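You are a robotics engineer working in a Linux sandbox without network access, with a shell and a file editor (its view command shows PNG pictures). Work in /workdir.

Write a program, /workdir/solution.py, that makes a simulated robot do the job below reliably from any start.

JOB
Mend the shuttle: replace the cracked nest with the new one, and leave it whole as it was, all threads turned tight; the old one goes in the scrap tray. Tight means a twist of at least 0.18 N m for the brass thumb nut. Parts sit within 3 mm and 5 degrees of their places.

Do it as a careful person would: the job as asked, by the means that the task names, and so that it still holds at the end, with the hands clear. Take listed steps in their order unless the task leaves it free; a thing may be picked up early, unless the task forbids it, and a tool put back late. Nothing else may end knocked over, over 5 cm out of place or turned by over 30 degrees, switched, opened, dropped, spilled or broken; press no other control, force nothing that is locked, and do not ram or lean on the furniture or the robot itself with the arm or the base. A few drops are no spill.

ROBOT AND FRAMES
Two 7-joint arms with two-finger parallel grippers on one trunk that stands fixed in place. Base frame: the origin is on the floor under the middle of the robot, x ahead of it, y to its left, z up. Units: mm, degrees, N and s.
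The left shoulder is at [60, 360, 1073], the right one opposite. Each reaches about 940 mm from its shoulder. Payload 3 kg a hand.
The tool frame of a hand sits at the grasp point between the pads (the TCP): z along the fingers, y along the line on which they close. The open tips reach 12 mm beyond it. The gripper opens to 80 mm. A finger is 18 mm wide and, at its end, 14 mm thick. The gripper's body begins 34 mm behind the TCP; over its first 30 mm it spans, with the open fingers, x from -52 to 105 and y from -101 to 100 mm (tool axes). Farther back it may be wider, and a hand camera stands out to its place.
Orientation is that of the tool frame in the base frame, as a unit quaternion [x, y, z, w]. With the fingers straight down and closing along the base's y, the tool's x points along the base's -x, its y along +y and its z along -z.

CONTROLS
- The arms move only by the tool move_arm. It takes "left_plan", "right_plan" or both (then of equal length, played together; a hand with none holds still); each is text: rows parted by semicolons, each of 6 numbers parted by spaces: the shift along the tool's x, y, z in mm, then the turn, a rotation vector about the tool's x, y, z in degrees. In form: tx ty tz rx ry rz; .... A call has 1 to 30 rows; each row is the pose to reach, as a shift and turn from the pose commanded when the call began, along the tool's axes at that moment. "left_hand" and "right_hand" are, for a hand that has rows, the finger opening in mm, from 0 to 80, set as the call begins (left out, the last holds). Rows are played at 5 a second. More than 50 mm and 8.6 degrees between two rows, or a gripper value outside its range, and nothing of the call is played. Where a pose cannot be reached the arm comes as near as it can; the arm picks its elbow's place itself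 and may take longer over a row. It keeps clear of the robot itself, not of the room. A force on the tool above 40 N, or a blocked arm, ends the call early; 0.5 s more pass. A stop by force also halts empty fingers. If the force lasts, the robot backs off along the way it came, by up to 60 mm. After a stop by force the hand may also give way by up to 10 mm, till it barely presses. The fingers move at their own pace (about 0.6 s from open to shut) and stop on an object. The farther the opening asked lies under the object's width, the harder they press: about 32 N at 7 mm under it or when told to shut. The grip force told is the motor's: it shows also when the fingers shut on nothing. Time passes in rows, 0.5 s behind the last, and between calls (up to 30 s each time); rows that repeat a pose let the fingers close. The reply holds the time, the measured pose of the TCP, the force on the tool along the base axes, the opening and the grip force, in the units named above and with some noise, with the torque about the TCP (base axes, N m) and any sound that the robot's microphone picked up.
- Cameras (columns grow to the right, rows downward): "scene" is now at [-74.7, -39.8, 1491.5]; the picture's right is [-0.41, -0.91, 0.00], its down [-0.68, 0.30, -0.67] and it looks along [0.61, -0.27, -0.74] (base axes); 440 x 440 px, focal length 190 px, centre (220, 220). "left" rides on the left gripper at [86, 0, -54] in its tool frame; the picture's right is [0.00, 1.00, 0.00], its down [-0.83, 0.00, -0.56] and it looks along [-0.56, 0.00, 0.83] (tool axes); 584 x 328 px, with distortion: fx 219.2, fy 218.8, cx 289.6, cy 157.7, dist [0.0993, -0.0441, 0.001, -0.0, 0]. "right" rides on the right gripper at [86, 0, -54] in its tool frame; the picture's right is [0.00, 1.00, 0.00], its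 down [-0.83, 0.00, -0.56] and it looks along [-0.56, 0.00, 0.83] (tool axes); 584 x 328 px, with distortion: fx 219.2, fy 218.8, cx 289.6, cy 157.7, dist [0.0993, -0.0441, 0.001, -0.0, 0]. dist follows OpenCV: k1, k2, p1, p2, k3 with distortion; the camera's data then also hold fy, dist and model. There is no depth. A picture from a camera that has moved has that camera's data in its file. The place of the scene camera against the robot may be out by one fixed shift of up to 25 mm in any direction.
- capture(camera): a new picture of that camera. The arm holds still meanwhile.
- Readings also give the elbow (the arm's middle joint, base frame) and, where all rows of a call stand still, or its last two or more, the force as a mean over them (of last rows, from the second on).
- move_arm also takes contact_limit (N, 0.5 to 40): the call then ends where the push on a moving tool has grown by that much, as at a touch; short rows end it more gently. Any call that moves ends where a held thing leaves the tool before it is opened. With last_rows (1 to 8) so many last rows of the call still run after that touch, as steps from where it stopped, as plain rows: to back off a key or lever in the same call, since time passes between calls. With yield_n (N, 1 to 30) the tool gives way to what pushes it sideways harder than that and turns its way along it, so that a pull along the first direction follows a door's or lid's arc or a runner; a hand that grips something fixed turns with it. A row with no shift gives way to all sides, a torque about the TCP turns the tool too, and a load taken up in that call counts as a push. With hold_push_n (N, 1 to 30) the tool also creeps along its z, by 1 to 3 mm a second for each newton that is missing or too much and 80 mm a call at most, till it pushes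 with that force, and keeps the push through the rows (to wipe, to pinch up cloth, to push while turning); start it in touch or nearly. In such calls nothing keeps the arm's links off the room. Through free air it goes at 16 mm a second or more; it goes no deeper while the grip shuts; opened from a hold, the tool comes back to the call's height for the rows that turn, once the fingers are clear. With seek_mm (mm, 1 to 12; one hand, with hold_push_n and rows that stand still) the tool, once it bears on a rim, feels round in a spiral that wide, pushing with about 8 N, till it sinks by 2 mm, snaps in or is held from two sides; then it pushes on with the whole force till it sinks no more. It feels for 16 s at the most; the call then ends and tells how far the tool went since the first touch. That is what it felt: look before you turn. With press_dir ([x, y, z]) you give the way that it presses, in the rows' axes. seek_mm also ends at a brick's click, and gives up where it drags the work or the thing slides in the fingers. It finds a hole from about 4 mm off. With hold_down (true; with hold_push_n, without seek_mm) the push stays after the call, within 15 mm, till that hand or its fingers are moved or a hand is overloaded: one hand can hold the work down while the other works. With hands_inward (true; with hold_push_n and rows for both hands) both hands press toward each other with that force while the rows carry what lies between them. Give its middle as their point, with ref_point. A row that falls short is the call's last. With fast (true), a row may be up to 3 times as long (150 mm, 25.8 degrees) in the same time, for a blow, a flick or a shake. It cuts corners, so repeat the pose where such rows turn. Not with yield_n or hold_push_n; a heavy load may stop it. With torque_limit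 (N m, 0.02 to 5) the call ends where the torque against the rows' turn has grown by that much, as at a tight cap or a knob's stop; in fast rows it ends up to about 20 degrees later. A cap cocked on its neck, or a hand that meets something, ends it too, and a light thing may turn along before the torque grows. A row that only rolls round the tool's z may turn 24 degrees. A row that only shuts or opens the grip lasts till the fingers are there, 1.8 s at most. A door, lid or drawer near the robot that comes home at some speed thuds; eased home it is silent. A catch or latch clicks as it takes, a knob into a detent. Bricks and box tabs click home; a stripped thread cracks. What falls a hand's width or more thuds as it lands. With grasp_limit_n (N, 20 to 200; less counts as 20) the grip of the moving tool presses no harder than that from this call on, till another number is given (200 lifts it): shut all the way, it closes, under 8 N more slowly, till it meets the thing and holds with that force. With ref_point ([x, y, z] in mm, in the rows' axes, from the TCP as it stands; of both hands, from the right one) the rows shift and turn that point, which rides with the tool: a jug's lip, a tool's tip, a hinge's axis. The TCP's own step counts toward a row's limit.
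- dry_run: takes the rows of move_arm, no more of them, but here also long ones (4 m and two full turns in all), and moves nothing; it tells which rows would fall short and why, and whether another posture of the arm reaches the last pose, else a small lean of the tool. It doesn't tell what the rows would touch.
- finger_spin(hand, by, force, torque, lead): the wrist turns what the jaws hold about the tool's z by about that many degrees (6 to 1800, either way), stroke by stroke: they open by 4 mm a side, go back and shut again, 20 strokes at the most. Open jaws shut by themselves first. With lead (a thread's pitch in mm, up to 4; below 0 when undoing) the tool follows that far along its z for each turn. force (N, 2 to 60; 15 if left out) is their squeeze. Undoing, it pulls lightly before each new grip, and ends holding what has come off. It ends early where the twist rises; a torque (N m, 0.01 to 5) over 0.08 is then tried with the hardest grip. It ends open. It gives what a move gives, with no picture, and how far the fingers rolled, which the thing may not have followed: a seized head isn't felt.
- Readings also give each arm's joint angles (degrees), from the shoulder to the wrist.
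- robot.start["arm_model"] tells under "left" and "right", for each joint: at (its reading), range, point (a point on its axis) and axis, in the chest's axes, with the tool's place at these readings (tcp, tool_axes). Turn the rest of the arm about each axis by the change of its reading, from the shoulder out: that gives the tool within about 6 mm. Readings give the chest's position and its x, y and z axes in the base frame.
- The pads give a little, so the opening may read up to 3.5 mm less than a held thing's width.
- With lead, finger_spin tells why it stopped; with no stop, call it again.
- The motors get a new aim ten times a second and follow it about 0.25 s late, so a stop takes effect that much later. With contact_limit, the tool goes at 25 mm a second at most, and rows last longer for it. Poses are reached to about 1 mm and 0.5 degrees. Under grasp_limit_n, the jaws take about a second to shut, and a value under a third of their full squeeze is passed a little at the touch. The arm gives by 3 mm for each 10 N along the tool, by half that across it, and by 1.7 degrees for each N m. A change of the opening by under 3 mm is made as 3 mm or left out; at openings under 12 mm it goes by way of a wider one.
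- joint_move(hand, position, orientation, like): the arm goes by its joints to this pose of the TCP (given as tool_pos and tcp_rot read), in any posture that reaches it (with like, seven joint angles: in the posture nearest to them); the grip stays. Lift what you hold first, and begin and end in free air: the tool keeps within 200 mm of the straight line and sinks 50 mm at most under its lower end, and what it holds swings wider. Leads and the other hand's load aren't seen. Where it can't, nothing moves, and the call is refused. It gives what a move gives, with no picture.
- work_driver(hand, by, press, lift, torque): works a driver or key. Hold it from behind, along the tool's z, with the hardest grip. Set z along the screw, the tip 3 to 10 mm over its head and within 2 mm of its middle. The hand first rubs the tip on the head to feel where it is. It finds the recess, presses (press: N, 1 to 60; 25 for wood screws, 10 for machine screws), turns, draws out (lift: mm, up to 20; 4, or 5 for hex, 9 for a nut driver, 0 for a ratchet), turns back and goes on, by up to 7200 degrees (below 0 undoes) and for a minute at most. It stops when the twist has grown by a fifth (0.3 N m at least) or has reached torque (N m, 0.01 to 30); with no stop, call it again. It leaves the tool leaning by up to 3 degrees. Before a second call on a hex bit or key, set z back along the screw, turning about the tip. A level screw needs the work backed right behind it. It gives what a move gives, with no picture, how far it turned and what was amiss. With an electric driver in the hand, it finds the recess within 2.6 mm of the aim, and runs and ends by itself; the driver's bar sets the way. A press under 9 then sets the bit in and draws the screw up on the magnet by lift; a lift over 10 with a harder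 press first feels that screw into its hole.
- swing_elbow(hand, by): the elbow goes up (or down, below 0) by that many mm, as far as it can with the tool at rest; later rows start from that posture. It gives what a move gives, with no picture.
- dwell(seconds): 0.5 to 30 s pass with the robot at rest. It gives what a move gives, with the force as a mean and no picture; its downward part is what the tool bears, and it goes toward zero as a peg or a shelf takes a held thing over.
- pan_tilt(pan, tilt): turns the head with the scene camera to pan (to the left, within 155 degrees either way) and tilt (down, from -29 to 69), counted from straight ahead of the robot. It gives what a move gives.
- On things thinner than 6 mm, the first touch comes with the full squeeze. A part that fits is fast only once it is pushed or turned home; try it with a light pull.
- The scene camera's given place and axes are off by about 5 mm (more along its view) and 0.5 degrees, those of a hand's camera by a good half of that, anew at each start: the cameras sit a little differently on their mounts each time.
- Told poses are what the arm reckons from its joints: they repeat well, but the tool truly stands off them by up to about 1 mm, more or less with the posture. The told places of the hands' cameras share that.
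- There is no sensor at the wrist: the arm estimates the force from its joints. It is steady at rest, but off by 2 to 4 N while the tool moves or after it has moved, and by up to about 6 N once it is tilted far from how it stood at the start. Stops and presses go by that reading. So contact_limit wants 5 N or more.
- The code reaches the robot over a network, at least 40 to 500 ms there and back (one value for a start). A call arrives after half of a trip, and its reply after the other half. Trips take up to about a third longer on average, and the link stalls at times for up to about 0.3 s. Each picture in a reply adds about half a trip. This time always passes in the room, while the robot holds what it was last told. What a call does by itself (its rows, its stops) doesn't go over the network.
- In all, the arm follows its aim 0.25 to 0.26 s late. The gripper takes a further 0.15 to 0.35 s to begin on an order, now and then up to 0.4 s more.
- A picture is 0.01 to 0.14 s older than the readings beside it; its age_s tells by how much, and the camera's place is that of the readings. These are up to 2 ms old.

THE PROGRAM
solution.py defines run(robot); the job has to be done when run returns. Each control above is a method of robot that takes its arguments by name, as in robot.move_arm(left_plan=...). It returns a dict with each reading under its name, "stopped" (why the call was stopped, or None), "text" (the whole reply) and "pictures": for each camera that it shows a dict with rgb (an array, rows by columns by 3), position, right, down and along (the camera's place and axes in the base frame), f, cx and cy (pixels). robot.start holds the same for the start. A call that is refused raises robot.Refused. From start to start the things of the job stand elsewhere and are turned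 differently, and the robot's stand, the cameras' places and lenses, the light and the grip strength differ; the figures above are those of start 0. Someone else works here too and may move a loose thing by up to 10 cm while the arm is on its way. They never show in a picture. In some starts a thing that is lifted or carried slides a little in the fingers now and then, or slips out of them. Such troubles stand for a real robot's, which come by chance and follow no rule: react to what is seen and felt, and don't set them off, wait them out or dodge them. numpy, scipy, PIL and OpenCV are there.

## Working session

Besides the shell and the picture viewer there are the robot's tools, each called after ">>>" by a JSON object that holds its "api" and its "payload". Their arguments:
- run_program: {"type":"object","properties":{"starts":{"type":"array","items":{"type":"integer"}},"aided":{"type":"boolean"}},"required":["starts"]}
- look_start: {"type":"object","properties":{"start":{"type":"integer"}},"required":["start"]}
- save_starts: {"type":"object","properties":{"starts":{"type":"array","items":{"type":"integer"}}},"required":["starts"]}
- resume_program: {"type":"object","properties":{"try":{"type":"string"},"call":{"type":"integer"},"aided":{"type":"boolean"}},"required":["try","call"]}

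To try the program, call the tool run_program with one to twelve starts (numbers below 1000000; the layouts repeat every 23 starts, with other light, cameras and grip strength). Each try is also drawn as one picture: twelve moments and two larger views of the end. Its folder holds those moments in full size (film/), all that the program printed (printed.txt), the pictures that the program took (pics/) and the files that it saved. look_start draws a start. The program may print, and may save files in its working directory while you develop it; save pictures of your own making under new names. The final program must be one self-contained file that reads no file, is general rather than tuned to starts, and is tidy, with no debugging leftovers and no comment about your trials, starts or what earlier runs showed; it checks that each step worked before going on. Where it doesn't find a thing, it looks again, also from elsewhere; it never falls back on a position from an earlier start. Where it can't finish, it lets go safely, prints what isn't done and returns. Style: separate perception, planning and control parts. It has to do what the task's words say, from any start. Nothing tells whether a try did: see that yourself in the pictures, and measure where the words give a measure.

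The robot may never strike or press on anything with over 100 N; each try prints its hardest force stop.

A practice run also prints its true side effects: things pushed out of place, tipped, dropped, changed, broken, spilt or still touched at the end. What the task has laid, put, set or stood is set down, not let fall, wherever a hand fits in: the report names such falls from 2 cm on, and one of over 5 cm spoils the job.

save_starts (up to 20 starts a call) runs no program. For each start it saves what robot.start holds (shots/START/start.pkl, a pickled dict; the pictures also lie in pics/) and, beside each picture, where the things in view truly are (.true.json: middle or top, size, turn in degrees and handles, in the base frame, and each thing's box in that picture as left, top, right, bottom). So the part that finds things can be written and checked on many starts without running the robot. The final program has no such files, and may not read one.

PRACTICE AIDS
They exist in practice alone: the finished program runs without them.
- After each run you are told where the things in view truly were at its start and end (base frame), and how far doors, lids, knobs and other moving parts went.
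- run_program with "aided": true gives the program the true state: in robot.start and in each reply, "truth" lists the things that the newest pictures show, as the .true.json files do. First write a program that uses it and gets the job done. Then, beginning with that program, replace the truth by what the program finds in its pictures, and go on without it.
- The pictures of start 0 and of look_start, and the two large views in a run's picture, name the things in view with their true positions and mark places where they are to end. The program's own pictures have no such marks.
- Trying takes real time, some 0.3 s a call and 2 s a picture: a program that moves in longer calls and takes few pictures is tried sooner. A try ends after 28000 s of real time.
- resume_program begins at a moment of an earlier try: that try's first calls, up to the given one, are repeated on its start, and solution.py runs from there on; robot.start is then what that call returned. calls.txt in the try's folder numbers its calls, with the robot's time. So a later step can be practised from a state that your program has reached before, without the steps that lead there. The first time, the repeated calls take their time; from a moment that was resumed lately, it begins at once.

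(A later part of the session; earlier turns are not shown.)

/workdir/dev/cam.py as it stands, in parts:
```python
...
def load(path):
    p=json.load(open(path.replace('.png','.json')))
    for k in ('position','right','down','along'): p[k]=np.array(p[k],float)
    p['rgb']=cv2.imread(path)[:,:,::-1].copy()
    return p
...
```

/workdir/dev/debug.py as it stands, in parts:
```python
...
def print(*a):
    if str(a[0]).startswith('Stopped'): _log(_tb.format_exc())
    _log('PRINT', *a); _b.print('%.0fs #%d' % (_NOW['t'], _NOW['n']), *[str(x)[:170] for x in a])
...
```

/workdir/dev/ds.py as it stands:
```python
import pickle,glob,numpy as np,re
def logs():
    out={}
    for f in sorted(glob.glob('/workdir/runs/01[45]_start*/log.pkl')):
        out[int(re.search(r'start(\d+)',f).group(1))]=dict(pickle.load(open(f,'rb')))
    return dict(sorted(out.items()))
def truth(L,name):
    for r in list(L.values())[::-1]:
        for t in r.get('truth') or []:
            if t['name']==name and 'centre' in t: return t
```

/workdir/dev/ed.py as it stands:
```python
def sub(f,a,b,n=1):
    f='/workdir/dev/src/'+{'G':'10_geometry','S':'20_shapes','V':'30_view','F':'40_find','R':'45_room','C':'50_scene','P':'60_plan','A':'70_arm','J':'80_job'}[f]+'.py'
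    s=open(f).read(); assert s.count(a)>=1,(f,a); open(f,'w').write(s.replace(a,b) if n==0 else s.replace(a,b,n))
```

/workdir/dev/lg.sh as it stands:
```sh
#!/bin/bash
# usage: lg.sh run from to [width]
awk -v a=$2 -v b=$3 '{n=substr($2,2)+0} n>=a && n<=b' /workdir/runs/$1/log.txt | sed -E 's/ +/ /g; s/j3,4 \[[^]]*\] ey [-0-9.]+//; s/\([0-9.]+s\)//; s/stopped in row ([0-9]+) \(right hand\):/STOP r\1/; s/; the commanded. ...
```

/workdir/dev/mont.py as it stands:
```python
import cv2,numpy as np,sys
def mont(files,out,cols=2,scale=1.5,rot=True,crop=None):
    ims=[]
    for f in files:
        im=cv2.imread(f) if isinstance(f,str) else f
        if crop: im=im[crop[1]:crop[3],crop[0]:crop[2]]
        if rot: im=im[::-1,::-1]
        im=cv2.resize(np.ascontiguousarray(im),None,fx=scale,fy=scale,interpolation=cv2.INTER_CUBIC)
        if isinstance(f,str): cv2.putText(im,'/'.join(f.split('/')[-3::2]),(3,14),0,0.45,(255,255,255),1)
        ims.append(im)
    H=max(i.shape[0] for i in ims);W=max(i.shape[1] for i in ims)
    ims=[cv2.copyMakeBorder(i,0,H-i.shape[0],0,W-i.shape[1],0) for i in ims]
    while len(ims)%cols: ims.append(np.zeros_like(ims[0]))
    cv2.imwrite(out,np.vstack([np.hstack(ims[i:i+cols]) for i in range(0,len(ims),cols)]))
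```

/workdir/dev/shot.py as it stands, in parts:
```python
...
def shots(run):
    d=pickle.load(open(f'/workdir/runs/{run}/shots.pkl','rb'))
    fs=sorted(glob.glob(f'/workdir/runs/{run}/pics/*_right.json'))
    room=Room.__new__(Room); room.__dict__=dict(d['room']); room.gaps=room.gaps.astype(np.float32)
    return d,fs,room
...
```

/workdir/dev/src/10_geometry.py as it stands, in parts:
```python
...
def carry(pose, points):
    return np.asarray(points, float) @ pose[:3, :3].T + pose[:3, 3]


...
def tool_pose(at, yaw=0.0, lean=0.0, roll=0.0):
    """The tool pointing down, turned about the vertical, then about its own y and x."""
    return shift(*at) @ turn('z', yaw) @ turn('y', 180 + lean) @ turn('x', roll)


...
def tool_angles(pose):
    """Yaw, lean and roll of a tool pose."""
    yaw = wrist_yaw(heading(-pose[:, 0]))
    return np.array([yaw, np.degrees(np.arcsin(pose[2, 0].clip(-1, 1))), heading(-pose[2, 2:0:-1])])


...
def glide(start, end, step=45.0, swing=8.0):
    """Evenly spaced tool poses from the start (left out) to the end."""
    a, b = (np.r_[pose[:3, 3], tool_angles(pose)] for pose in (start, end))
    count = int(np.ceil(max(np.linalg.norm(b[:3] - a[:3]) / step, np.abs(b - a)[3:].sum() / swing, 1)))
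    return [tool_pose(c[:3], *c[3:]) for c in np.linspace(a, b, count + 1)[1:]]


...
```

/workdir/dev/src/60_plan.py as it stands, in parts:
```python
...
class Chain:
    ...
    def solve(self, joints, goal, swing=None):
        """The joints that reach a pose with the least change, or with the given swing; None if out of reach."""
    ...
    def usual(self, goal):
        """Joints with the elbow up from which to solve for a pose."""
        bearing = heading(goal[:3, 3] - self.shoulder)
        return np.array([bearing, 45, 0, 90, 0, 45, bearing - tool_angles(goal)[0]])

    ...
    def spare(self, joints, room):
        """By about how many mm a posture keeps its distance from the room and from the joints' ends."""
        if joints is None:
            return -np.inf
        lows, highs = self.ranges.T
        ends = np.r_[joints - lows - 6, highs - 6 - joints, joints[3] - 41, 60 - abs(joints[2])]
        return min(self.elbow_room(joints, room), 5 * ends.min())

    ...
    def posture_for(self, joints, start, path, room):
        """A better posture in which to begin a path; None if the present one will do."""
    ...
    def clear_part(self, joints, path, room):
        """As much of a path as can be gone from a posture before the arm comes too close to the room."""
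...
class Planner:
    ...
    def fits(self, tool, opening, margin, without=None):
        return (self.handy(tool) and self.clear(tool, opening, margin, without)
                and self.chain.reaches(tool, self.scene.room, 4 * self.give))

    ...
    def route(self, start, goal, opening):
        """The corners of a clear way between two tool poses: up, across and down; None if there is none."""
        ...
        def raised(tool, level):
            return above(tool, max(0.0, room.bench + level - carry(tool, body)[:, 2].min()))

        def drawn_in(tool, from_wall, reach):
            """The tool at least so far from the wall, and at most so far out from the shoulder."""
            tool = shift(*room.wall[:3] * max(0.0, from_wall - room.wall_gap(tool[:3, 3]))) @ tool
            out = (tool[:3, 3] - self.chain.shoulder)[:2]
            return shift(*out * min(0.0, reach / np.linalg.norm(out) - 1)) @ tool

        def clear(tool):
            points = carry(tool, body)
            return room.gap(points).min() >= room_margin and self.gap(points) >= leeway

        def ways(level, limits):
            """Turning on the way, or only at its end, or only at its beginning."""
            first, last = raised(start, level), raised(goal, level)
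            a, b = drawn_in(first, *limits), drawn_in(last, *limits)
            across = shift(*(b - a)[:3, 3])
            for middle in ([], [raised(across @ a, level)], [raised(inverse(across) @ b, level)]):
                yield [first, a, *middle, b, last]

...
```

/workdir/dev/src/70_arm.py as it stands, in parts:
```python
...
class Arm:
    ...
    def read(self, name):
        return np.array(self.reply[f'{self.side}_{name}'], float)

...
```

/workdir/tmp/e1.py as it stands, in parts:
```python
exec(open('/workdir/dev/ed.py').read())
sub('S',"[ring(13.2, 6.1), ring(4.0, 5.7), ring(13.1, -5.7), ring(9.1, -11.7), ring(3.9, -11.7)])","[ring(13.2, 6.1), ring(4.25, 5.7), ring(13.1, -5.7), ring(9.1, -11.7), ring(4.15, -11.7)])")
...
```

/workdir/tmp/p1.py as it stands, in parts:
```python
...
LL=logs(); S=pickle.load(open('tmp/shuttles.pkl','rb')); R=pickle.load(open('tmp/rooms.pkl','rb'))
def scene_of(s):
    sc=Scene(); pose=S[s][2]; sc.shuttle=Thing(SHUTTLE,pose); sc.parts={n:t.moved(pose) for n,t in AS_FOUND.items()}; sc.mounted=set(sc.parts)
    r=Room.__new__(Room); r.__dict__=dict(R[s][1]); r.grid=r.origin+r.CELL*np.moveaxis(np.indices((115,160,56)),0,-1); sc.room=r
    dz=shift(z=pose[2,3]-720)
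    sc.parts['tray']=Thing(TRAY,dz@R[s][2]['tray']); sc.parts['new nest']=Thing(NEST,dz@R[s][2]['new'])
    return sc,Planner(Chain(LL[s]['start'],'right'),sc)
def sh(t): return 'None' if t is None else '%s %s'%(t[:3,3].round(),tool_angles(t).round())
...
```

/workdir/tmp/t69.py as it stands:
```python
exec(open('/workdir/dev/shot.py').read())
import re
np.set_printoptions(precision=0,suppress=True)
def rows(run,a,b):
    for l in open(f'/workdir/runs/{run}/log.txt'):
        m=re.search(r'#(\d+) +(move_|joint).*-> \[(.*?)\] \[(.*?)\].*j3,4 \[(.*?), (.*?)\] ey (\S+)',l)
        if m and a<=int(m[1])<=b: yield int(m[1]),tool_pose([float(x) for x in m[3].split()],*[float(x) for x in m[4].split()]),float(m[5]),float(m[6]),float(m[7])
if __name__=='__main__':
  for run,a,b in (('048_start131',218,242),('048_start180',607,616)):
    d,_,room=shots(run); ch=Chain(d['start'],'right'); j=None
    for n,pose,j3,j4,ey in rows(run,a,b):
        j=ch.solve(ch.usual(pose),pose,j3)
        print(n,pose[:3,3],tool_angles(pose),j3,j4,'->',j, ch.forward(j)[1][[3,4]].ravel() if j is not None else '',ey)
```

```bash
cd /workdir; python tmp/t69.py; dev/lg.sh 048_start131 205 245 220
```

```text
218 [ 640. -299.  794.] [-86.  40.  -0.] -7.2 110.9 -> [  4.  37.  -7. 111.  58.  55.  39.] [ 316. -353. 1276.  590. -384.  996.] -353.1
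220 [ 640. -299.  794.] [-86.  40.   0.] -32.4 109.6 -> [ 26.  43. -32. 110.  72.  67.  35.] [ 318. -284. 1259.  596. -381.  999.] -283.9
221 [ 642. -297.  819.] [29. -4.  0.] -28.9 120.3 -> [ 36.  33. -29. 120.  33.  31. -46.] [ 270. -256. 1300.  546. -278. 1021.] -256.0
222 [ 644. -297.  844.] [144. -48.  -0.] 0.3 79.6 -> [  -3.   49.    0.   80.   24.   94. -154.] [ 353. -373. 1217.  704. -388. 1041.] -373.1
223 [ 644. -296.  846.] [150. -50.   0.] 1.2 73.5 -> [  -3.   53.    1.   74.   21.  100. -157.] [ 361. -372. 1200.  720. -381. 1040.] -371.9
225 [ 646. -296.  847.] [150. -50.  -0.] 1.1 73.4 -> [  -2.   52.    1.   73.   21.   99. -157.] [ 361. -370. 1200.  720. -378. 1042.] -371.0
226 [ 646. -297.  797.] [150. -50.  -0.] 1.7 71.8 -> [  -3.   58.    2.   72.   20.   96. -158.] [ 371. -372. 1173.  720. -379.  993.] -372.0
227 [ 646. -297.  797.] [150. -50.  -0.] 1.7 71.8 -> [  -3.   58.    2.   72.   20.   96. -158.] [ 371. -372. 1173.  720. -379.  993.] -372.0
228 [ 646. -297.  852.] [150. -50.  -0.] 2.4 73.9 -> [  -3.   52.    2.   74.   20.   99. -156.] [ 359. -374. 1204.  719. -381. 1047.] -374.1
230 [ 641. -294.  864.] [  6. -34.  -0.] 0.3 116.6 -> [  6.  24.   0. 139.  -1. -16.   1.] [ 261. -338. 1329.  455. -316.  988.] -304.0
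231 [ 639. -294.  867.] [-29. -30.   0.] -10.1 101.2 -> [ 14.  21. -10. 128. -66.  15.  98.] [ 246. -327. 1339.  515. -323. 1053.] -256.0
233 [ 641. -294.  868.] [-30. -30.   0.] -9.9 100.6 -> [ 14.  21. -10. 128. -66.  15.  98.] [ 247. -327. 1339.  517. -322. 1053.] -256.2
234 [ 641. -294.  812.] [-30. -30.  -0.] -15.2 99.9 -> [ 18.  30. -15. 124. -76.  10. 110.] [ 282. -310. 1308.  533. -328. 1006.] -233.9
236 [ 641. -294.  812.] [-30. -30.  -0.] -15.2 99.9 -> [ 18.  30. -15. 124. -76.  10. 110.] [ 282. -310. 1308.  533. -329. 1006.] -233.9
237 [ 641. -295.  867.] [-30. -30.  -0.] -10.5 100.5 -> [ 14.  21. -10. 128. -66.  14.  98.] [ 248. -327. 1338.  517. -325. 1052.] -255.9
239 [ 636. -289.  853.] [ -5. -17.  -1.] 8.4 93.0 -> [ -4.  22.   8. 131. -27.  11.  34.] [ 256. -362. 1334.  502. -328. 1030.] -331.1
240 [ 636. -289.  860.] [ -5. -17.  -0.] 8.4 93.5 -> [ -4.  21.   8. 131. -27.  11.  34.] [ 252. -361. 1337.  501. -328. 1035.] -330.0
241 [ 635. -289.  860.] [ -5. -17.  -0.] 8.4 93.7 -> [ -4.  21.   8. 131. -27.  11.  34.] [ 251. -361. 1338.  500. -328. 1035.] -330.0
242 [ 632. -289.  858.] [ -2. -17.  -1.] 10.2 94.2 -> [ -6.  21.  10. 132. -26.  11.  30.] [ 252. -365. 1337.  498. -329. 1033.] -336.2
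607 [ 632. -187.  791.] [-90.  40.   0.] -16.8 113.0 -> [ 25.  37. -17. 113.  74.  52.  43.] [ 301. -274. 1276.  573. -269.  992.] -274.1
609 [ 632. -186.  792.] [-90.  40.   0.] -26.7 112.6 -> [ 34.  40. -27. 113.  79.  57.  42.] [ 296. -247. 1269.  574. -269.  993.] -246.9
610 [ 635. -191.  788.] [22. -4.  0.] -25.6 116.2 -> [ 43.  38. -26. 116.  33.  29. -28.] [ 269. -212. 1276.  536. -187.  989.] -211.9
611 [ 638. -194.  786.] [ 90. -30.  -0.] 10.2 114.8 -> [   2.   36.   10.  115.   46.   33. -120.] [ 312. -336. 1280.  562. -258.  988.] -335.9
613 [ 637. -192.  786.] [ 90. -29.   0.] 34.9 117.6 -> [ -23.   42.   35.  118.   16.   24. -101.] [ 321. -418. 1261.  551. -279.  975.] -417.0
614 [ 637. -192.  800.] [ 90. -29.  -0.] 35.6 118.2 -> [ -23.   40.   36.  118.   16.   26. -100.] [ 314. -417. 1270.  551. -280.  989.] -417.0
615 [ 637. -192.  801.] [ 90. -29.   0.] 24.7 117.1 -> [ -12.   36.   25.  117.   32.   29. -110.] [ 310. -377. 1283.  555. -267.  996.] -376.9
616 [ 638. -193.  786.] [ 90. -31.  -0.] 25.8 116.2 -> [ -13.   39.   26.  116.   33.   28. -113.] [ 318. -384. 1272.  557. -271.  982.] -383.8
 550.4 #205 . in_hand 0.94 [ 0.3 -0. 15.6] axis [-0.1 0.3 57.3] 
 550.4 #205 . observe  ERR first nut [ 1.7 -0.5 1.1] 
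 552.9 #206 m1 -> [ 639.3 -274.9 796.8] [-85.9 0.1 -0.1] w 39.6 g 38.5 F [-0.5, -0.8, -2.4] Tz -0.21  
 557.2 #207 m16 contact_limit=6 -> [ 639.4 -275. 748.3] [-85.8 -0.2 0. ] w 39.6 g 38.1 F [0.7, -1.3, -1.0] Tz -0.05  STOP r9 the force on the tool changed by as much as was asked
 557.2 #207 . touch_down -0.7 
 558.8 #208 m1 hand=51.6 -> [ 639.3 -275.1 748.2] [-85.8 -0.2 0. ] w 51.5 g 0.1 F [0.2, -1.4, -1.3] Tz -0.07  
 562.0 #209 m2 contact_limit=15 -> [ 639.3 -275.6 803. ] [-85.9 -0.2 0. ] w 51.5 g 0.0 F [0.2, -1.1, -1.6] Tz -0.06  
 562.0 #210 . observe green 0.93, brass 0.90  ERR first nut [ 1.5 -0.2 1.1] 
 562.0 #210 PICK_UP new nest
 562.0 #210 . grasp None 
 562.0 #210 . grasp None 
 562.0 #210 . grasp new nest [ 641. -298.9 739.2] [-85.8 40. 0. ] off [14.5 -0. 20. ] op 57 
 573.2 #211 joint -> [ 639.5 -275.2 803. ] [-85.8 0.2 -0.1] w 51.5 g 0.1 F [0.0, -2.6, 0.2] Tz -0.11  
 575.6 #212 m7 hand=57.0 -> [ 640.9 -298.6 794.8] [-85.6 39.8 0.1] w 57.4 g 0.1 F [-0.5, -2.0, -0.7] Tz -0.16  
 575.6 #213 . observe green 0.89, brass 0.94  ERR first nut [ 1.5 -0.2 1.1] 
 575.6 #213 . grasp None 
 575.6 #213 . grasp None 
 575.6 #213 . grasp new nest [ 640.7 -299. 739.2] [-85.8 40. 0. ] off [14.5 0. 20. ] op 57 
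 586.2 #214 m1 hand=57.0 -> [ 640.6 -299.3 793.6] [-85.6 39.8 0.1] w 57.4 g 0.0 F [-1.1, -2.6, -0.2] Tz -0.11  
 589.5 #215 m2 contact_limit=8 -> [ 640.3 -298.8 739. ] [-85.8 40.2 -0.3] w 57.4 g 0.0 F [-2.0, -2.8, 0.2] Tz -0.11  
 589.5 #216 . observe green 0.92  ERR first nut [ 1.5 -0.2 1.1] 
 592.7 #217 m2 hand=0.0 -> [ 640.3 -298.9 739. ] [-86. 40.2 -0.2] w 39.8 g 38.3 F [-2.2, -2.4, 0.0] Tz -0.12  
 595.9 #218 m2 contact_limit=15 -> [ 640.5 -298.7 793.9] [-86. 40.1 -0.2] w 39.8 g 37.8 F [-2.4, -2.5, -2.7] Tz -0.18  
 595.9 #219 . in_hand 0.95 [14.3 0. 20.5] axis [-36.6 0. 44. ] 
 595.9 #219 . observe brass 0.91  ERR first nut [ 1.5 -0.2 1.1] 
 595.9 #219 SET_ASIDE
 595.9 #219 SET_DOWN
 599.7 #220 joint -> [ 640. -299. 793.9] [-86.5 40.3 0.2] w 39.8 g 37.7 F [0.5, -3.0, -1.4] Tz 0.06  
 604.9 #221 m20 -> [ 642.3 -297.4 819. ] [28.9 -4. 0.1] w 39.8 g 38.1 F [-0.8, -0.6, -4.0] Tz -0.14  
 610.1 #222 m20 -> [ 644.5 -297.3 844. ] [143.9 -48.1 -0. ] w 39.8 g 38.0 F [0.4, -2.7, -2.1] Tz -0.17  
 611.5 #223 m2 -> [ 644.5 -296.1 845.7] [150.3 -50.3 0.5] w 39.8 g 37.7 F [0.3, -2.7, -1.7] Tz -0.16  
 611.5 #224 . in_hand 0.84 [13.9 -0. 21.8] axis [-37. 0.1 43.7] 
 611.5 #224 . observe orange 0.96, brass 0.94  ERR first nut [ 1.5 -0.2 1.1] 
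 614.0 #225 m1 -> [ 645.8 -296.2 846.6] [150.4 -49.6 -0. ] w 39.8 g 38.5 F [1.0, -3.1, 0.2] Tz -0.23  
 618.4 #226 m16 contact_limit=6 -> [ 646.1 -297.2 797.2] [149.9 -49.6 0. ] w 39.8 g 37.9 F [0.6, -4.0, 0.0] Tz -0.13  STOP r10 the force on the tool changed by as much as was asked
 618.4 #226 . touch_down -0.9 
 620.3 #227 m1 hand=51.8 -> [ 646.1 -297.2 797.2] [149.9 -49.6 0. ] w 51.7 g 0.1 F [0.6, -4.0, 0.1] Tz -0.14  
 623.5 #228 m2 contact_limit=15 -> [ 645.7 -297. 852.1] [149.9 -49.6 0. ] w 51.7 g 0.1 F [0.2, -3.5, -0.1] Tz -0.21  
 623.5 #229 . observe orange 0.94, green 0.94, brass 0.93  ERR first nut [ 1.5 -0.2 1.1] ERR new nest [-0.8 0.3 1.4] 
 623.5 #229 PICK_UP new nest
 623.5 #229 . grasp None 
 623.5 #229 . grasp new nest [ 639.2 -293.7 812.4] [-29.7 -30. 0. ] off [19.5 0. 33.8] op 57 
 632.8 #230 m20 hand=57.0 -> [ 641.1 -293.7 864.1] [ 6.3 -33.5 -0.3] w 56.8 g 0.0 F [-2.6, -0.2, -1.6] Tz -0.04  
 635.0 #231 m6 -> [ 639. -293.8 867.4] [-29.4 -30. 0.3] w 56.8 g 0.0 F [-3.1, -1.1, -1.6] Tz -0.01  
 635.0 #232 . observe green 0.91, brass 0.88  ERR new nest [ 0.9 -0.5 1.4] 
 635.0 #232 . grasp None 
 635.0 #232 . grasp new nest [ 640.9 -294.5 812.4] [-29.9 -30. 0. ] off [19.5 0. 33.8] op 57 
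 639.9 #233 m1 hand=57.0 -> [ 640.6 -293.9 867.5] [-29.9 -30.1 0.2] w 56.8 g 0.0 F [-2.4, -0.4, -1.9] Tz -0.1  
 643.1 #234 m2 contact_limit=8 -> [ 641.2 -294.1 811.9] [-30.2 -29.9 -0.4] w 56.8 g 0.1 F [-2.5, -0.5, -2.2] Tz -0.01  
 643.1 #235 . observe green 0.90, brass 0.89, brass 0.87  ERR first nut [ 1.3 -0.4 1.1] ERR new nest [ 0.7 -0.1 1.4] 
 646.3 #236 m2 hand=0.0 -> [ 641.2 -294.4 812. ] [-30.2 -29.9 -0.4] w 39.8 g 37.5 F [-2.5, -0.6, -2.4] Tz -0.03  
 649.5 #237 m2 contact_limit=15 -> [ 641.1 -294.6 867.1] [-30.2 -29.9 -0.4] w 39.8 g 38.3 F [-1.2, 0.2, -4.2] Tz -0.05  
 649.5 #238 . in_hand 0.91 [20.2 -0.2 33.6] axis [ 49.5 -0.2 -28.8] 
 649.5 #238 . observe brass 0.87  
 649.5 #238 SET_ASIDE
 649.5 #238 SET_DOWN
 653.3 #239 m20 -> [ 635.7 -289. 853.4] [ -5. -16.9 -0.6] w 39.8 g 38.0 F [-1.3, -0.9, -0.9] Tz -0.05  right hand out of reach, approached as far as the arm can: row 6 (row 6: joint 5, 6 at its end (1 is at the shoulder)
 653.3 #239 PRINT Trouble: the arm fell short of its aim
 653.3 #239 BACK_OFF
 653.3 #239 FIT new nest
 653.3 #239 SET_ASIDE
 653.3 #239 SET_DOWN
 655.3 #240 m1 -> [ 636.1 -289.2 859.8] [ -4.9 -17.4 -0.4] w 39.8 g 37.8 F [-1.2, -0.8, -1.9] Tz -0.1  
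 657.4 #241 m20 -> [ 635.3 -289.1 860. ] [ -4.9 -17.4 -0.4] w 39.8 g 38.0 F [-2.5, -0.9, -0.5] Tz -0.04  right hand out of reach, approached as far as the arm can: row 1 (row 1: joint 5, 6 at its end (1 is at the shoulde
 657.4 #241 PRINT Trouble: the arm fell short of its aim
 657.4 #241 BACK_OFF
 657.4 #241 SET_ASIDE
 657.4 #241 SET_DOWN
 658.9 #242 m20 -> [ 632.5 -288.6 857.6] [ -2.5 -16.9 -0.6] w 39.8 g 37.9 F [-1.4, -0.4, -1.8] Tz -0.02  right hand out of reach, approached as far as the arm can: row 1 (row 1: joint 5, 6 at its end (1 is at the shoulde
 658.9 #242 PRINT Trouble: the arm fell short of its aim
 658.9 #242 BACK_OFF
 658.9 #242 FIT new nest
 658.9 #242 SET_ASIDE
 658.9 #242 SET_DOWN
 660.3 #243 m1 -> [ 632.6 -288.8 860.2] [ -2.5 -16.9 -0.6] w 39.8 g 38.0 F [-2.0, -1.4, -1.6] Tz -0.03  
 661.6 #244 m20 -> [ 631.6 -289. 859. ] [ -1.6 -16.9 -0.5] w 39.8 g 38.3 F [-1.6, -1.5, -1.3] Tz 0.01  right hand out of reach, approached as far as the arm can: row 1 (row 1: joint 5, 6 at its end (1 is at the shoulder)
 661.6 #244 PRINT Trouble: the arm fell short of its aim
 661.6 #244 BACK_OFF
 661.6 #244 SET_ASIDE
 661.6 #244 SET_DOWN
 663.1 #245 m20 -> [ 629.9 -288.1 858.2] [ -0.6 -16.4 -0.7] w 39.8 g 38.0 F [-1.7, 0.9, -2.8] Tz -0.05  right hand out of reach, approached as far as the arm can: row 1 (row 1: joint 5, 6 at its end (1 is at the shoulder
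 663.1 #245 PRINT Trouble: the arm fell short of its aim
 663.1 #245 BACK_OFF
 663.1 #245 FIT new nest
 663.1 #245 SET_ASIDE
 663.1 #245 SET_DOWN
```

```bash
cd /workdir; for f in t42 t47 t50; do echo "== $f"; cat tmp/$f.py; done; cat dev/load.py; cat dev/inject.py
```

```text
== t42
# nuts in tight spots: is there a grasp or a push?
exec(open('/workdir/tmp/p1.py').read().split("if __name__")[0])
import multiprocessing as mp
def one(job):
    s,rest,seed=job; name='first nut'; rng=np.random.default_rng(seed); sc,pl=scene_of(s)
    for n in NUTS:
        t=tool_pose(sc.seat(n)[:3,3]+[0,0,25],120); sc.take(n,shift(z=3)@turn('y',180))
        g=pl.release(n,sc.hold,27,pl.on_bench(n,t)); sc.put(g@sc.hold)
    sc.mounted=set(); sc.parts['old nest']=Thing(NEST,sc.parts['tray'].pose@shift(z=16))
    sc.parts['new nest']=Thing(NEST,sc.seat('new nest')); sc.mounted={'new nest'}
    kind=KINDS[name]; c=sc.shuttle.at
    for _ in range(20000):
        xy=c+rng.uniform(-1,1,3)*[170,230,0]; lev=rng.choice([0,12],p=[.7,.3])
        th=Thing(kind.shape,shift(xy[0],xy[1],sc.room.bench+lev)@turn('z',rng.uniform(0,360))@kind.rests[rest]); body=carry(th.pose,th.shape.surface)
        foot=np.array([[*th.at[:2],sc.room.bench+lev-2]])
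        side=min(t.gap(body[body[:,2]>sc.room.bench+lev+3]).min() for t in sc.things(name))
        if pl.gap(body,name)>-0.5 and sc.room.bears(th) and sc.room.gap(body).min()>0 and (min(t.gap(foot)[0] for t in sc.things(name))<-1 if lev else side<12): break
    sc.parts[name]=th; loc=carry(inverse(sc.shuttle.pose),th.at); t0=time.time()
    near=tool_pose(th.at+[0,0,100]); res=None
    for i,c in enumerate([pl.on_thread(name),pl.on_bench(name,near),pl.on_bench(name,near,False),pl.anyhow(name,near)]):
        g=pl.grasp(name,c,0)
        if g: res='GUTA'[i]; break
    if not res:
        t0=time.time(); p=pl.push(name); res='STUCK' if p is None else 'push %s %s by %s'%((p[0][:3,3]-th.at).round(),tool_angles(p[0]).round(),((p[1]-p[0])[:2,3]@sc.shuttle.pose[:2,:2]).round())
    return s,rest,loc.round(),res,round(time.time()-t0)
if __name__=='__main__':
    base=int(sys.argv[1]); K=int(sys.argv[2])
    jobs=[(s,r,base+1000*s+10*k+r) for s in LL for r in range(4) for k in range(K)]
    cnt=collections.Counter()
    with mp.Pool(2) as P:
        for r in P.imap(one,jobs):
            cnt[r[1],r[3].split()[0]]+=1
            if len(r[3])>1: print(*r,flush=True)
    print(sorted(cnt.items()))
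== t47
# random travels with large turns near the wall
exec(open('/workdir/tmp/p1.py').read().split("if __name__")[0])
import multiprocessing as mp
def one(job):
    s,seed=job; rng=np.random.default_rng(seed); sc,pl=scene_of(s); ch=pl.chain; room=sc.room
    def pose():
        while True:
            t=tool_pose((rng.uniform(620,900),rng.uniform(-room.wall[3]+70,-150),rng.uniform(790,850)),rng.uniform(-100,180),rng.choice([0,rng.uniform(-48,52)]))
            if pl.fits(t,50,5): return t
    a,b=pose(),pose()
    sw=0.17*tool_angles(a)[0]-20; j0=ch.solve(ch.usual(a),a,sw)
    j=max((ch.solve(j0,a,sw+m) for m in (0,-15,15,-30)),key=lambda q:min(0,ch.spare(q,room)))
    corners=pl.route(a,b,50)
    if corners is None: return 'noroute',''
    path=[]
    for p,q in itertools.pairwise(corners):
        if not np.allclose(p,q): path+=[p]+glide(p,q,22)
    j=ch.solve(j,corners[0]); aim=corners[0]; path=path[1:]+[b]; out=[]; worst=99
    if j is None: return 'nosolve',''
    while path:
        p=ch.posture_for(j,aim,path,room)
        if p is not None: out.append('J(%d>%d|%d)'%(j[2],p[2],np.abs(p-j).max())); j=p
        part=ch.clear_part(j,path,room)
        if not part: return 'STUCK','%d %s -> %s at %s %s %s'%(s,sh(a),sh(b),sh(aim),j.round(),out)
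        for t in part:
            q=ch.solve(j,t); j=j if q is None else q; worst=min(worst,ch.spare(j,room))
        aim=part[-1]; path=path[len(part):]; out.append(len(part))
    n=sum(isinstance(o,int) for o in out)
    return 'ok%d'%n,'%d %s -> %s %s worst %d'%(s,sh(a),sh(b),out,worst)
if __name__=='__main__':
    jobs=[(s,int(sys.argv[1])+100*s+k) for s in LL for k in range(int(sys.argv[2]))]; cnt=collections.Counter()
    with mp.Pool(2) as P:
        for r,t in P.imap(one,jobs):
            cnt[r]+=1
            if r!='ok1' or int(t.split()[-1])<-25: print(r,t,flush=True)
    print(cnt)
== t50
# nests moved by up to 10 cm: is there a chain to the studs?
exec(open('/workdir/tmp/p1.py').read().split("if __name__")[0])
import multiprocessing as mp
def case(s,seed):
    name='new nest'; rng=np.random.default_rng(seed); sc,pl=scene_of(s)
    for n in NUTS:
        t=tool_pose(sc.seat(n)[:3,3]+[0,0,25],120); sc.take(n,shift(z=3)@turn('y',180))
        g=pl.release(n,sc.hold,27,pl.on_bench(n,t)); sc.put(g@sc.hold)
    sc.mounted=set(); sc.parts['old nest']=Thing(NEST,sc.parts['tray'].pose@shift(z=16))
    home=sc.parts[name].pose
    for _ in range(2000):
        a=rng.uniform(0,2*np.pi); r=rng.uniform(50,100)
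        th=Thing(NEST,shift(r*np.cos(a),r*np.sin(a))@home@turn('z',rng.uniform(-15,15))); body=carry(th.pose,th.shape.surface)
        if pl.gap(body+[0,0,12],name)>8 and sc.room._read(sc.room.to_bare,body).max()<1 and sc.room.gap(body).min()>5: break
    sc.parts[name]=th
    return sc,pl,th,name
def one(job):
    sc,pl,th,name=case(*job); near=tool_pose(th.at+[0,0,100]); res=None; t0=time.time()
    for i,c in enumerate([pl.on_studs,pl.on_bench(name,near),pl.on_bench(name,near,False),pl.anyhow(name,near)]):
        g=pl.grasp(name,c,0)
        if g: res='GUTA'[i]+' '+shg(g); break
    if not res:
        p=pl.push(name); res='STUCK' if p is None else 'push %s -> %s'%(sh(p[0]),sh(p[1]))
    return job,th.at[:2].round(),'h%d'%((heading(th.pose[:,0])+90)%180-90),'r%d'%np.linalg.norm((th.at-pl.chain.shoulder)[:2]),'wall %d'%sc.room.wall_gap(th.at),res,'%ds'%(time.time()-t0)
if __name__=='__main__':
    base=int(sys.argv[1]); K=int(sys.argv[2])
    jobs=eval(sys.argv[3]) if len(sys.argv)>3 else [(s,base+1000*s+k) for s in LL for k in range(K)]
    cnt=collections.Counter()
    with mp.Pool(2) as P:
        for r in P.imap(one,jobs):
            k=r[5].split()[0]; cnt[k]+=1
            if k!='G' or len(sys.argv)>3: print(*r,flush=True)
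    print(sorted(cnt.items()))
import sys,glob,pickle,time
sys.path.insert(0,'/workdir/dev')
for _f in sorted(glob.glob('/workdir/dev/src/*.py')): exec(compile(open(_f).read(),_f,'exec'))
from ds import logs,truth
from mont import mont
np.set_printoptions(precision=2,suppress=True,linewidth=220)
def told(p):
    T=np.eye(4); R=np.c_[p['right'],p['down'],p['along']]; U,_,V=np.linalg.svd(R); T[:3,:3]=U@V; T[:3,3]=p['position']; return T
OPENS={'nut90':44,'nut0':44,'new':64,'shut':0}
def views(L,cam,tags):
    return [View(L[t]['pictures']['right'],told(L[t]['pictures']['right'])@inverse(CAMERA_SEAT),OPENS.get(t,80),cam) for t in tags]
def draw(v,things,center=None,half=(130,90),S=3,reach=1.5):
    im=cv2.resize((255*(v.rgb[:,:,::-1]/255)**.8).astype(np.uint8),None,fx=S,fy=S,interpolation=cv2.INTER_CUBIC)
    for th in things:
        idx,n,e,c=v.trace(th,v.eye(),[o for o in things if o is not th]+v.cover,reach); px=v.project(carry(th.pose,th.shape.points[idx]))
        for p,q,w in zip(px,e,c):
            cv2.circle(im,tuple(np.round((p+.5)*S-.5).astype(int)),1,(255,0,255) if w>.3 and np.linalg.norm(p-q)<.7 else (0,0,255) if w>.3 else (255,255,0),-1)
    if center is not None:
        u,w=(v.project(np.array(center,float))*S).clip(-500,2500).astype(int); im=cv2.copyMakeBorder(im,2000,2000,2000,2000,0)
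        im=im[w+2000-half[1]*S:w+2000+half[1]*S,u+2000-half[0]*S:u+2000+half[0]*S]
    return np.ascontiguousarray(im[::-1,::-1])
# ---------------------------------------------------------------- practice only: let go of parts in mid-carry
_WANT = {'old nest': 1, 'new nest': 1, 'first nut': 1, 'second nut': 1}
_RNG = {}
_move = Worker.move
def _move2(self, poses, opening=None, **limits):
    name = self.scene.held
    if 'r' not in _RNG: _RNG['r'] = np.random.default_rng(int(self.arm.robot.start['pictures']['scene']['rgb'].sum()) % 100003 if 'pictures' in self.arm.robot.start else 0)
    rng = _RNG['r']
    if name and _WANT.get(name) and not limits and len(poses) >= 5 and distance(poses[0], poses[-1]) > 70 and (name not in NUTS or rng.random() < 0.6):
        _WANT[name] -= 1
        k = int(rng.integers(1, len(poses) - 1))
        _move(self, poses[:k], opening)
        _log('INJECT', name, k, len(poses), self.arm.pose[:3, 3])
        self.arm.play(poses[k:k + 1] * 2, self.arm.width + 25)
        self.arm.play([above(self.arm.aim, 25)])
        self.arm.set_fingers(0); self.arm.set_fingers(0)
        self.checked('the held thing left the tool')
    return _move(self, poses, opening, **limits)
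Worker.move = _move2
```

```bash
cd /workdir; cp dev/src/60_plan.py tmp/60_plan_before_upright.py; python - <<'E'
exec(open('/workdir/dev/ed.py').read())
sub('P','''        def clear(tool):
            points = carry(tool, body)
''','''        def straightened(tool):
            """A tool that leaned all through a wide turn would wind up the wrist."""
            yaw, *tilts = tool_angles(tool)
            wide = abs(tool_angles(start)[0] - tool_angles(goal)[0]) > 60
            return tool_pose(tool[:3, 3], yaw) if wide and np.abs(tilts).max() > 17 else tool

        def clear(tool):
            points = carry(tool, body)
''')
sub('P','''            a, b = drawn_in(first, *limits), drawn_in(last, *limits)
''','''            a, b = (raised(straightened(drawn_in(tool, *limits)), level) for tool in (first, last))
''')
E
cat > tmp/t71.py <<'E'
# wrist winding on random leaning travels: with and without straightening
exec(open('/workdir/tmp/p1.py').read().split("if __name__")[0])
import multiprocessing as mp
if sys.argv[3]=='old': exec(open('/workdir/tmp/60_plan_before_upright.py').read())
def one(job):
    s,seed=job; rng=np.random.default_rng(seed); sc,pl=scene_of(s); ch=pl.chain; room=sc.room
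    def pose():
        while True:
            t=tool_pose((rng.uniform(610,900),rng.uniform(-room.wall[3]+70,-50),rng.uniform(790,850)),rng.uniform(-120,200),rng.choice([0,rng.uniform(-50,52),rng.uniform(-50,52),rng.uniform(-50,52)]))
            if pl.fits(t,50,5): return t
    a,b=pose(),pose()
    sw=0.17*tool_angles(a)[0]-20; j0=ch.solve(ch.usual(a),a,sw)
    j=max((ch.solve(j0,a,sw+m) for m in (0,-15,15,-30)),key=lambda q:min(0,ch.spare(q,room)))
    corners=pl.route(a,b,50)
    if corners is None: return 'noroute','%d %s -> %s'%(s,sh(a),sh(b))
    path=[]
    for p,q in itertools.pairwise(corners):
        if not np.allclose(p,q): path+=[p]+glide(p,q,22)
    j=ch.solve(j,corners[0]); aim=corners[0]; path=path[1:]+[b]; out=[]; worst=99; j00=j
    if j is None: return 'nosolve',''
    while path:
        p=ch.posture_for(j,aim,path,room)
        if p is not None: out.append('J(%d>%d|%d)'%(j[2],p[2],np.abs(p-j).max())); j=p
        part=ch.clear_part(j,path,room)
        if not part: return 'STUCK','%d %s -> %s at %s %s %s'%(s,sh(a),sh(b),sh(aim),j.round(),out)
        for t in part:
            q=ch.solve(j,t); j=j if q is None else q; worst=min(worst,ch.spare(j,room))
        aim=part[-1]; path=path[len(part):]; out.append(len(part))
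    n=sum(isinstance(o,int) for o in out)
    wound=abs(j[4])>130 or j[5]<-3
    return 'WOUND' if wound else 'ok%d'%n,'%d %s -> %s %s %s %s worst %d'%(s,sh(a),sh(b),out,j00.round(),j.round(),worst)
if __name__=='__main__':
    jobs=[(s,int(sys.argv[1])+100*s+k) for s in LL for k in range(int(sys.argv[2]))]; cnt=collections.Counter()
    with mp.Pool(2) as P:
        for r,t in P.imap(one,jobs):
            cnt[r]+=1
            if r!='ok1' or int(t.split()[-1])<-25: cnt['odd']+=1; print(r,t,flush=True)
    print(cnt)
E
cat tmp/p1.py | head -30; python -c "
import pickle,glob
d=pickle.load(open(glob.glob('/workdir/runs/048_start131/shots.pkl')[0],'rb'))
print(d['start']['arm_model']['right']['range'])"; time python tmp/t71.py 1 12 old | cut -c1-230
```

```text
exec(open('dev/load.py').read())
LL=logs(); S=pickle.load(open('tmp/shuttles.pkl','rb')); R=pickle.load(open('tmp/rooms.pkl','rb'))
def scene_of(s):
    sc=Scene(); pose=S[s][2]; sc.shuttle=Thing(SHUTTLE,pose); sc.parts={n:t.moved(pose) for n,t in AS_FOUND.items()}; sc.mounted=set(sc.parts)
    r=Room.__new__(Room); r.__dict__=dict(R[s][1]); r.grid=r.origin+r.CELL*np.moveaxis(np.indices((115,160,56)),0,-1); sc.room=r
    dz=shift(z=pose[2,3]-720)
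    sc.parts['tray']=Thing(TRAY,dz@R[s][2]['tray']); sc.parts['new nest']=Thing(NEST,dz@R[s][2]['new'])
    return sc,Planner(Chain(LL[s]['start'],'right'),sc)
def sh(t): return 'None' if t is None else '%s %s'%(t[:3,3].round(),tool_angles(t).round())
def shg(g): return 'None' if g is None else sh(g.tool)+' off %.0f dz %.0f op %d'%(g.hold[0,3],g.hold[2,3],g.opening)
if __name__=='__main__':
  for s in LL:
    sc,pl=scene_of(s); t0=time.time()
    print(s,'strokes',[pl.stroke(n) for n in NUTS],'reach',[[pl.chain.reaches(tool_pose(sc.seat(n)[:3,3]+[0,0,3],y),sc.room) for y in (-100,120)] for n in NUTS],'%.1f'%(time.time()-t0))
    for n in NUTS:
        t=tool_pose(sc.seat(n)[:3,3]+[0,0,25],120); sc.take(n,shift(z=3)@turn('y',180)); t0=time.time()
        g=pl.release(n,sc.hold,27,pl.on_bench(n,t)); r=pl.route(t,above(g,48),27)
        print('   park',sh(g),'route z',r and r[0][2,3].round(),'%.1f'%(time.time()-t0)); sc.put(g@sc.hold)
    t0=time.time(); g=pl.grasp('old nest',pl.in_tray,120); print('   old',shg(g),'->',g and sh(pl.release('old nest',g.hold,40,pl.in_tray)),'%.1f'%(time.time()-t0))
    if g: sc.take('old nest',g.hold); sc.put(pl.release('old nest',g.hold,40,pl.in_tray)@g.hold); assert sc.in_tray('old nest')
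    t0=time.time(); g=pl.grasp('new nest',pl.on_studs,0); print('   new',shg(g),'->',g and sh(pl.release('new nest',g.hold,40,pl.on_studs)),'%.1f'%(time.time()-t0))
    if not g:
        t0=time.time(); go=pl.on_bench('new nest',tool_pose(sc.parts['new nest'].at)); g=pl.grasp('new nest',go,0); print('   stage',shg(g),'->',g and sh(pl.release('new nest',g.hold,40,go)),'%.1f'%(time.time()-t0))
[[-164.0, 164.0], [-99.0, 99.0], [-164.0, 164.0], [6.0, 174.0], [-164.0, 164.0], [-33.0, 179.0], [-209.0, 119.0]]
ok2 1 [ 664. -323.  803.] [107.  37.  -0.] -> [ 782. -414.  846.] [174.  -6.  -0.] ['J(-1>-37|36)', 12, 'J(8>-3|12)', 3] [ 12.  35.  -2. 112. -57.  44. -50.] [  -3.   50.   -2.   74.    2.   62. -179.] worst -10
WOUND 4 [662. -79. 807.] [166.  13.  -0.] -> [ 612. -388.  834.] [ -3. -24.  -0.] [27] [  17.   39.    8.  107.  -29.   27. -118.] [  3.  24.   2. 137.  45.  -6. -38.] worst 84
WOUND 6 [700. -57. 819.] [ 34. -22.  -0.] -> [ 688. -109.  797.] [ 27. -33.  -0.] [4] [ 41.  43. -14. 103.  40.  16. -39.] [ 16.  44.  14. 110.  56. -10. -61.] worst 86
ok1 9 [ 726. -387.  791.] [ 32. -16.  -0.] -> [ 700. -425.  796.] [-98. -49.  -0.] ['J(-14>-2|14)', 24] [ 12.  42. -14. 106.  43.  26. -68.] [ 60.  91. -73.  93.  40.  60.  87.] worst -68
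WOUND 10 [ 638. -244.  845.] [194.  37.  -0.] -> [ 634. -197.  806.] [160.  51.  -0.] ['J(12>-23|46)', 8] [  -0.   29.   13.  138.    9.  -23. -194.] [  75.   59.  -46.  130.   32.  -20. -138.] worst -15
STUCK 11 [ 700. -359.  791.] [179.  33.  -0.] -> [ 825. -243.  818.] [171.  -0.  -0.] at [ 716. -345.  794.] [178.  29.  -0.] [  -6.   41.   -1.  111.  -67.   -3. -116.] ['J(-4>-28|74)', 1]
ok2 12 [ 662. -281.  837.] [-99.  -0.  -0.] -> [ 671. -299.  836.] [135. -47.  -0.] ['J(-36>-48|12)', 21, 'J(24>-11|36)', 16] [ 43.  36. -37. 113.  33.  41.  86.] [   1.   52.   -7.   76.   34.   92. -151.] worst 3
Counter({'ok1': 138, 'odd': 7, 'WOUND': 3, 'ok2': 2, 'STUCK': 1})
real	0m14.167s
user	0m25.732s
sys	0m1.232s
```

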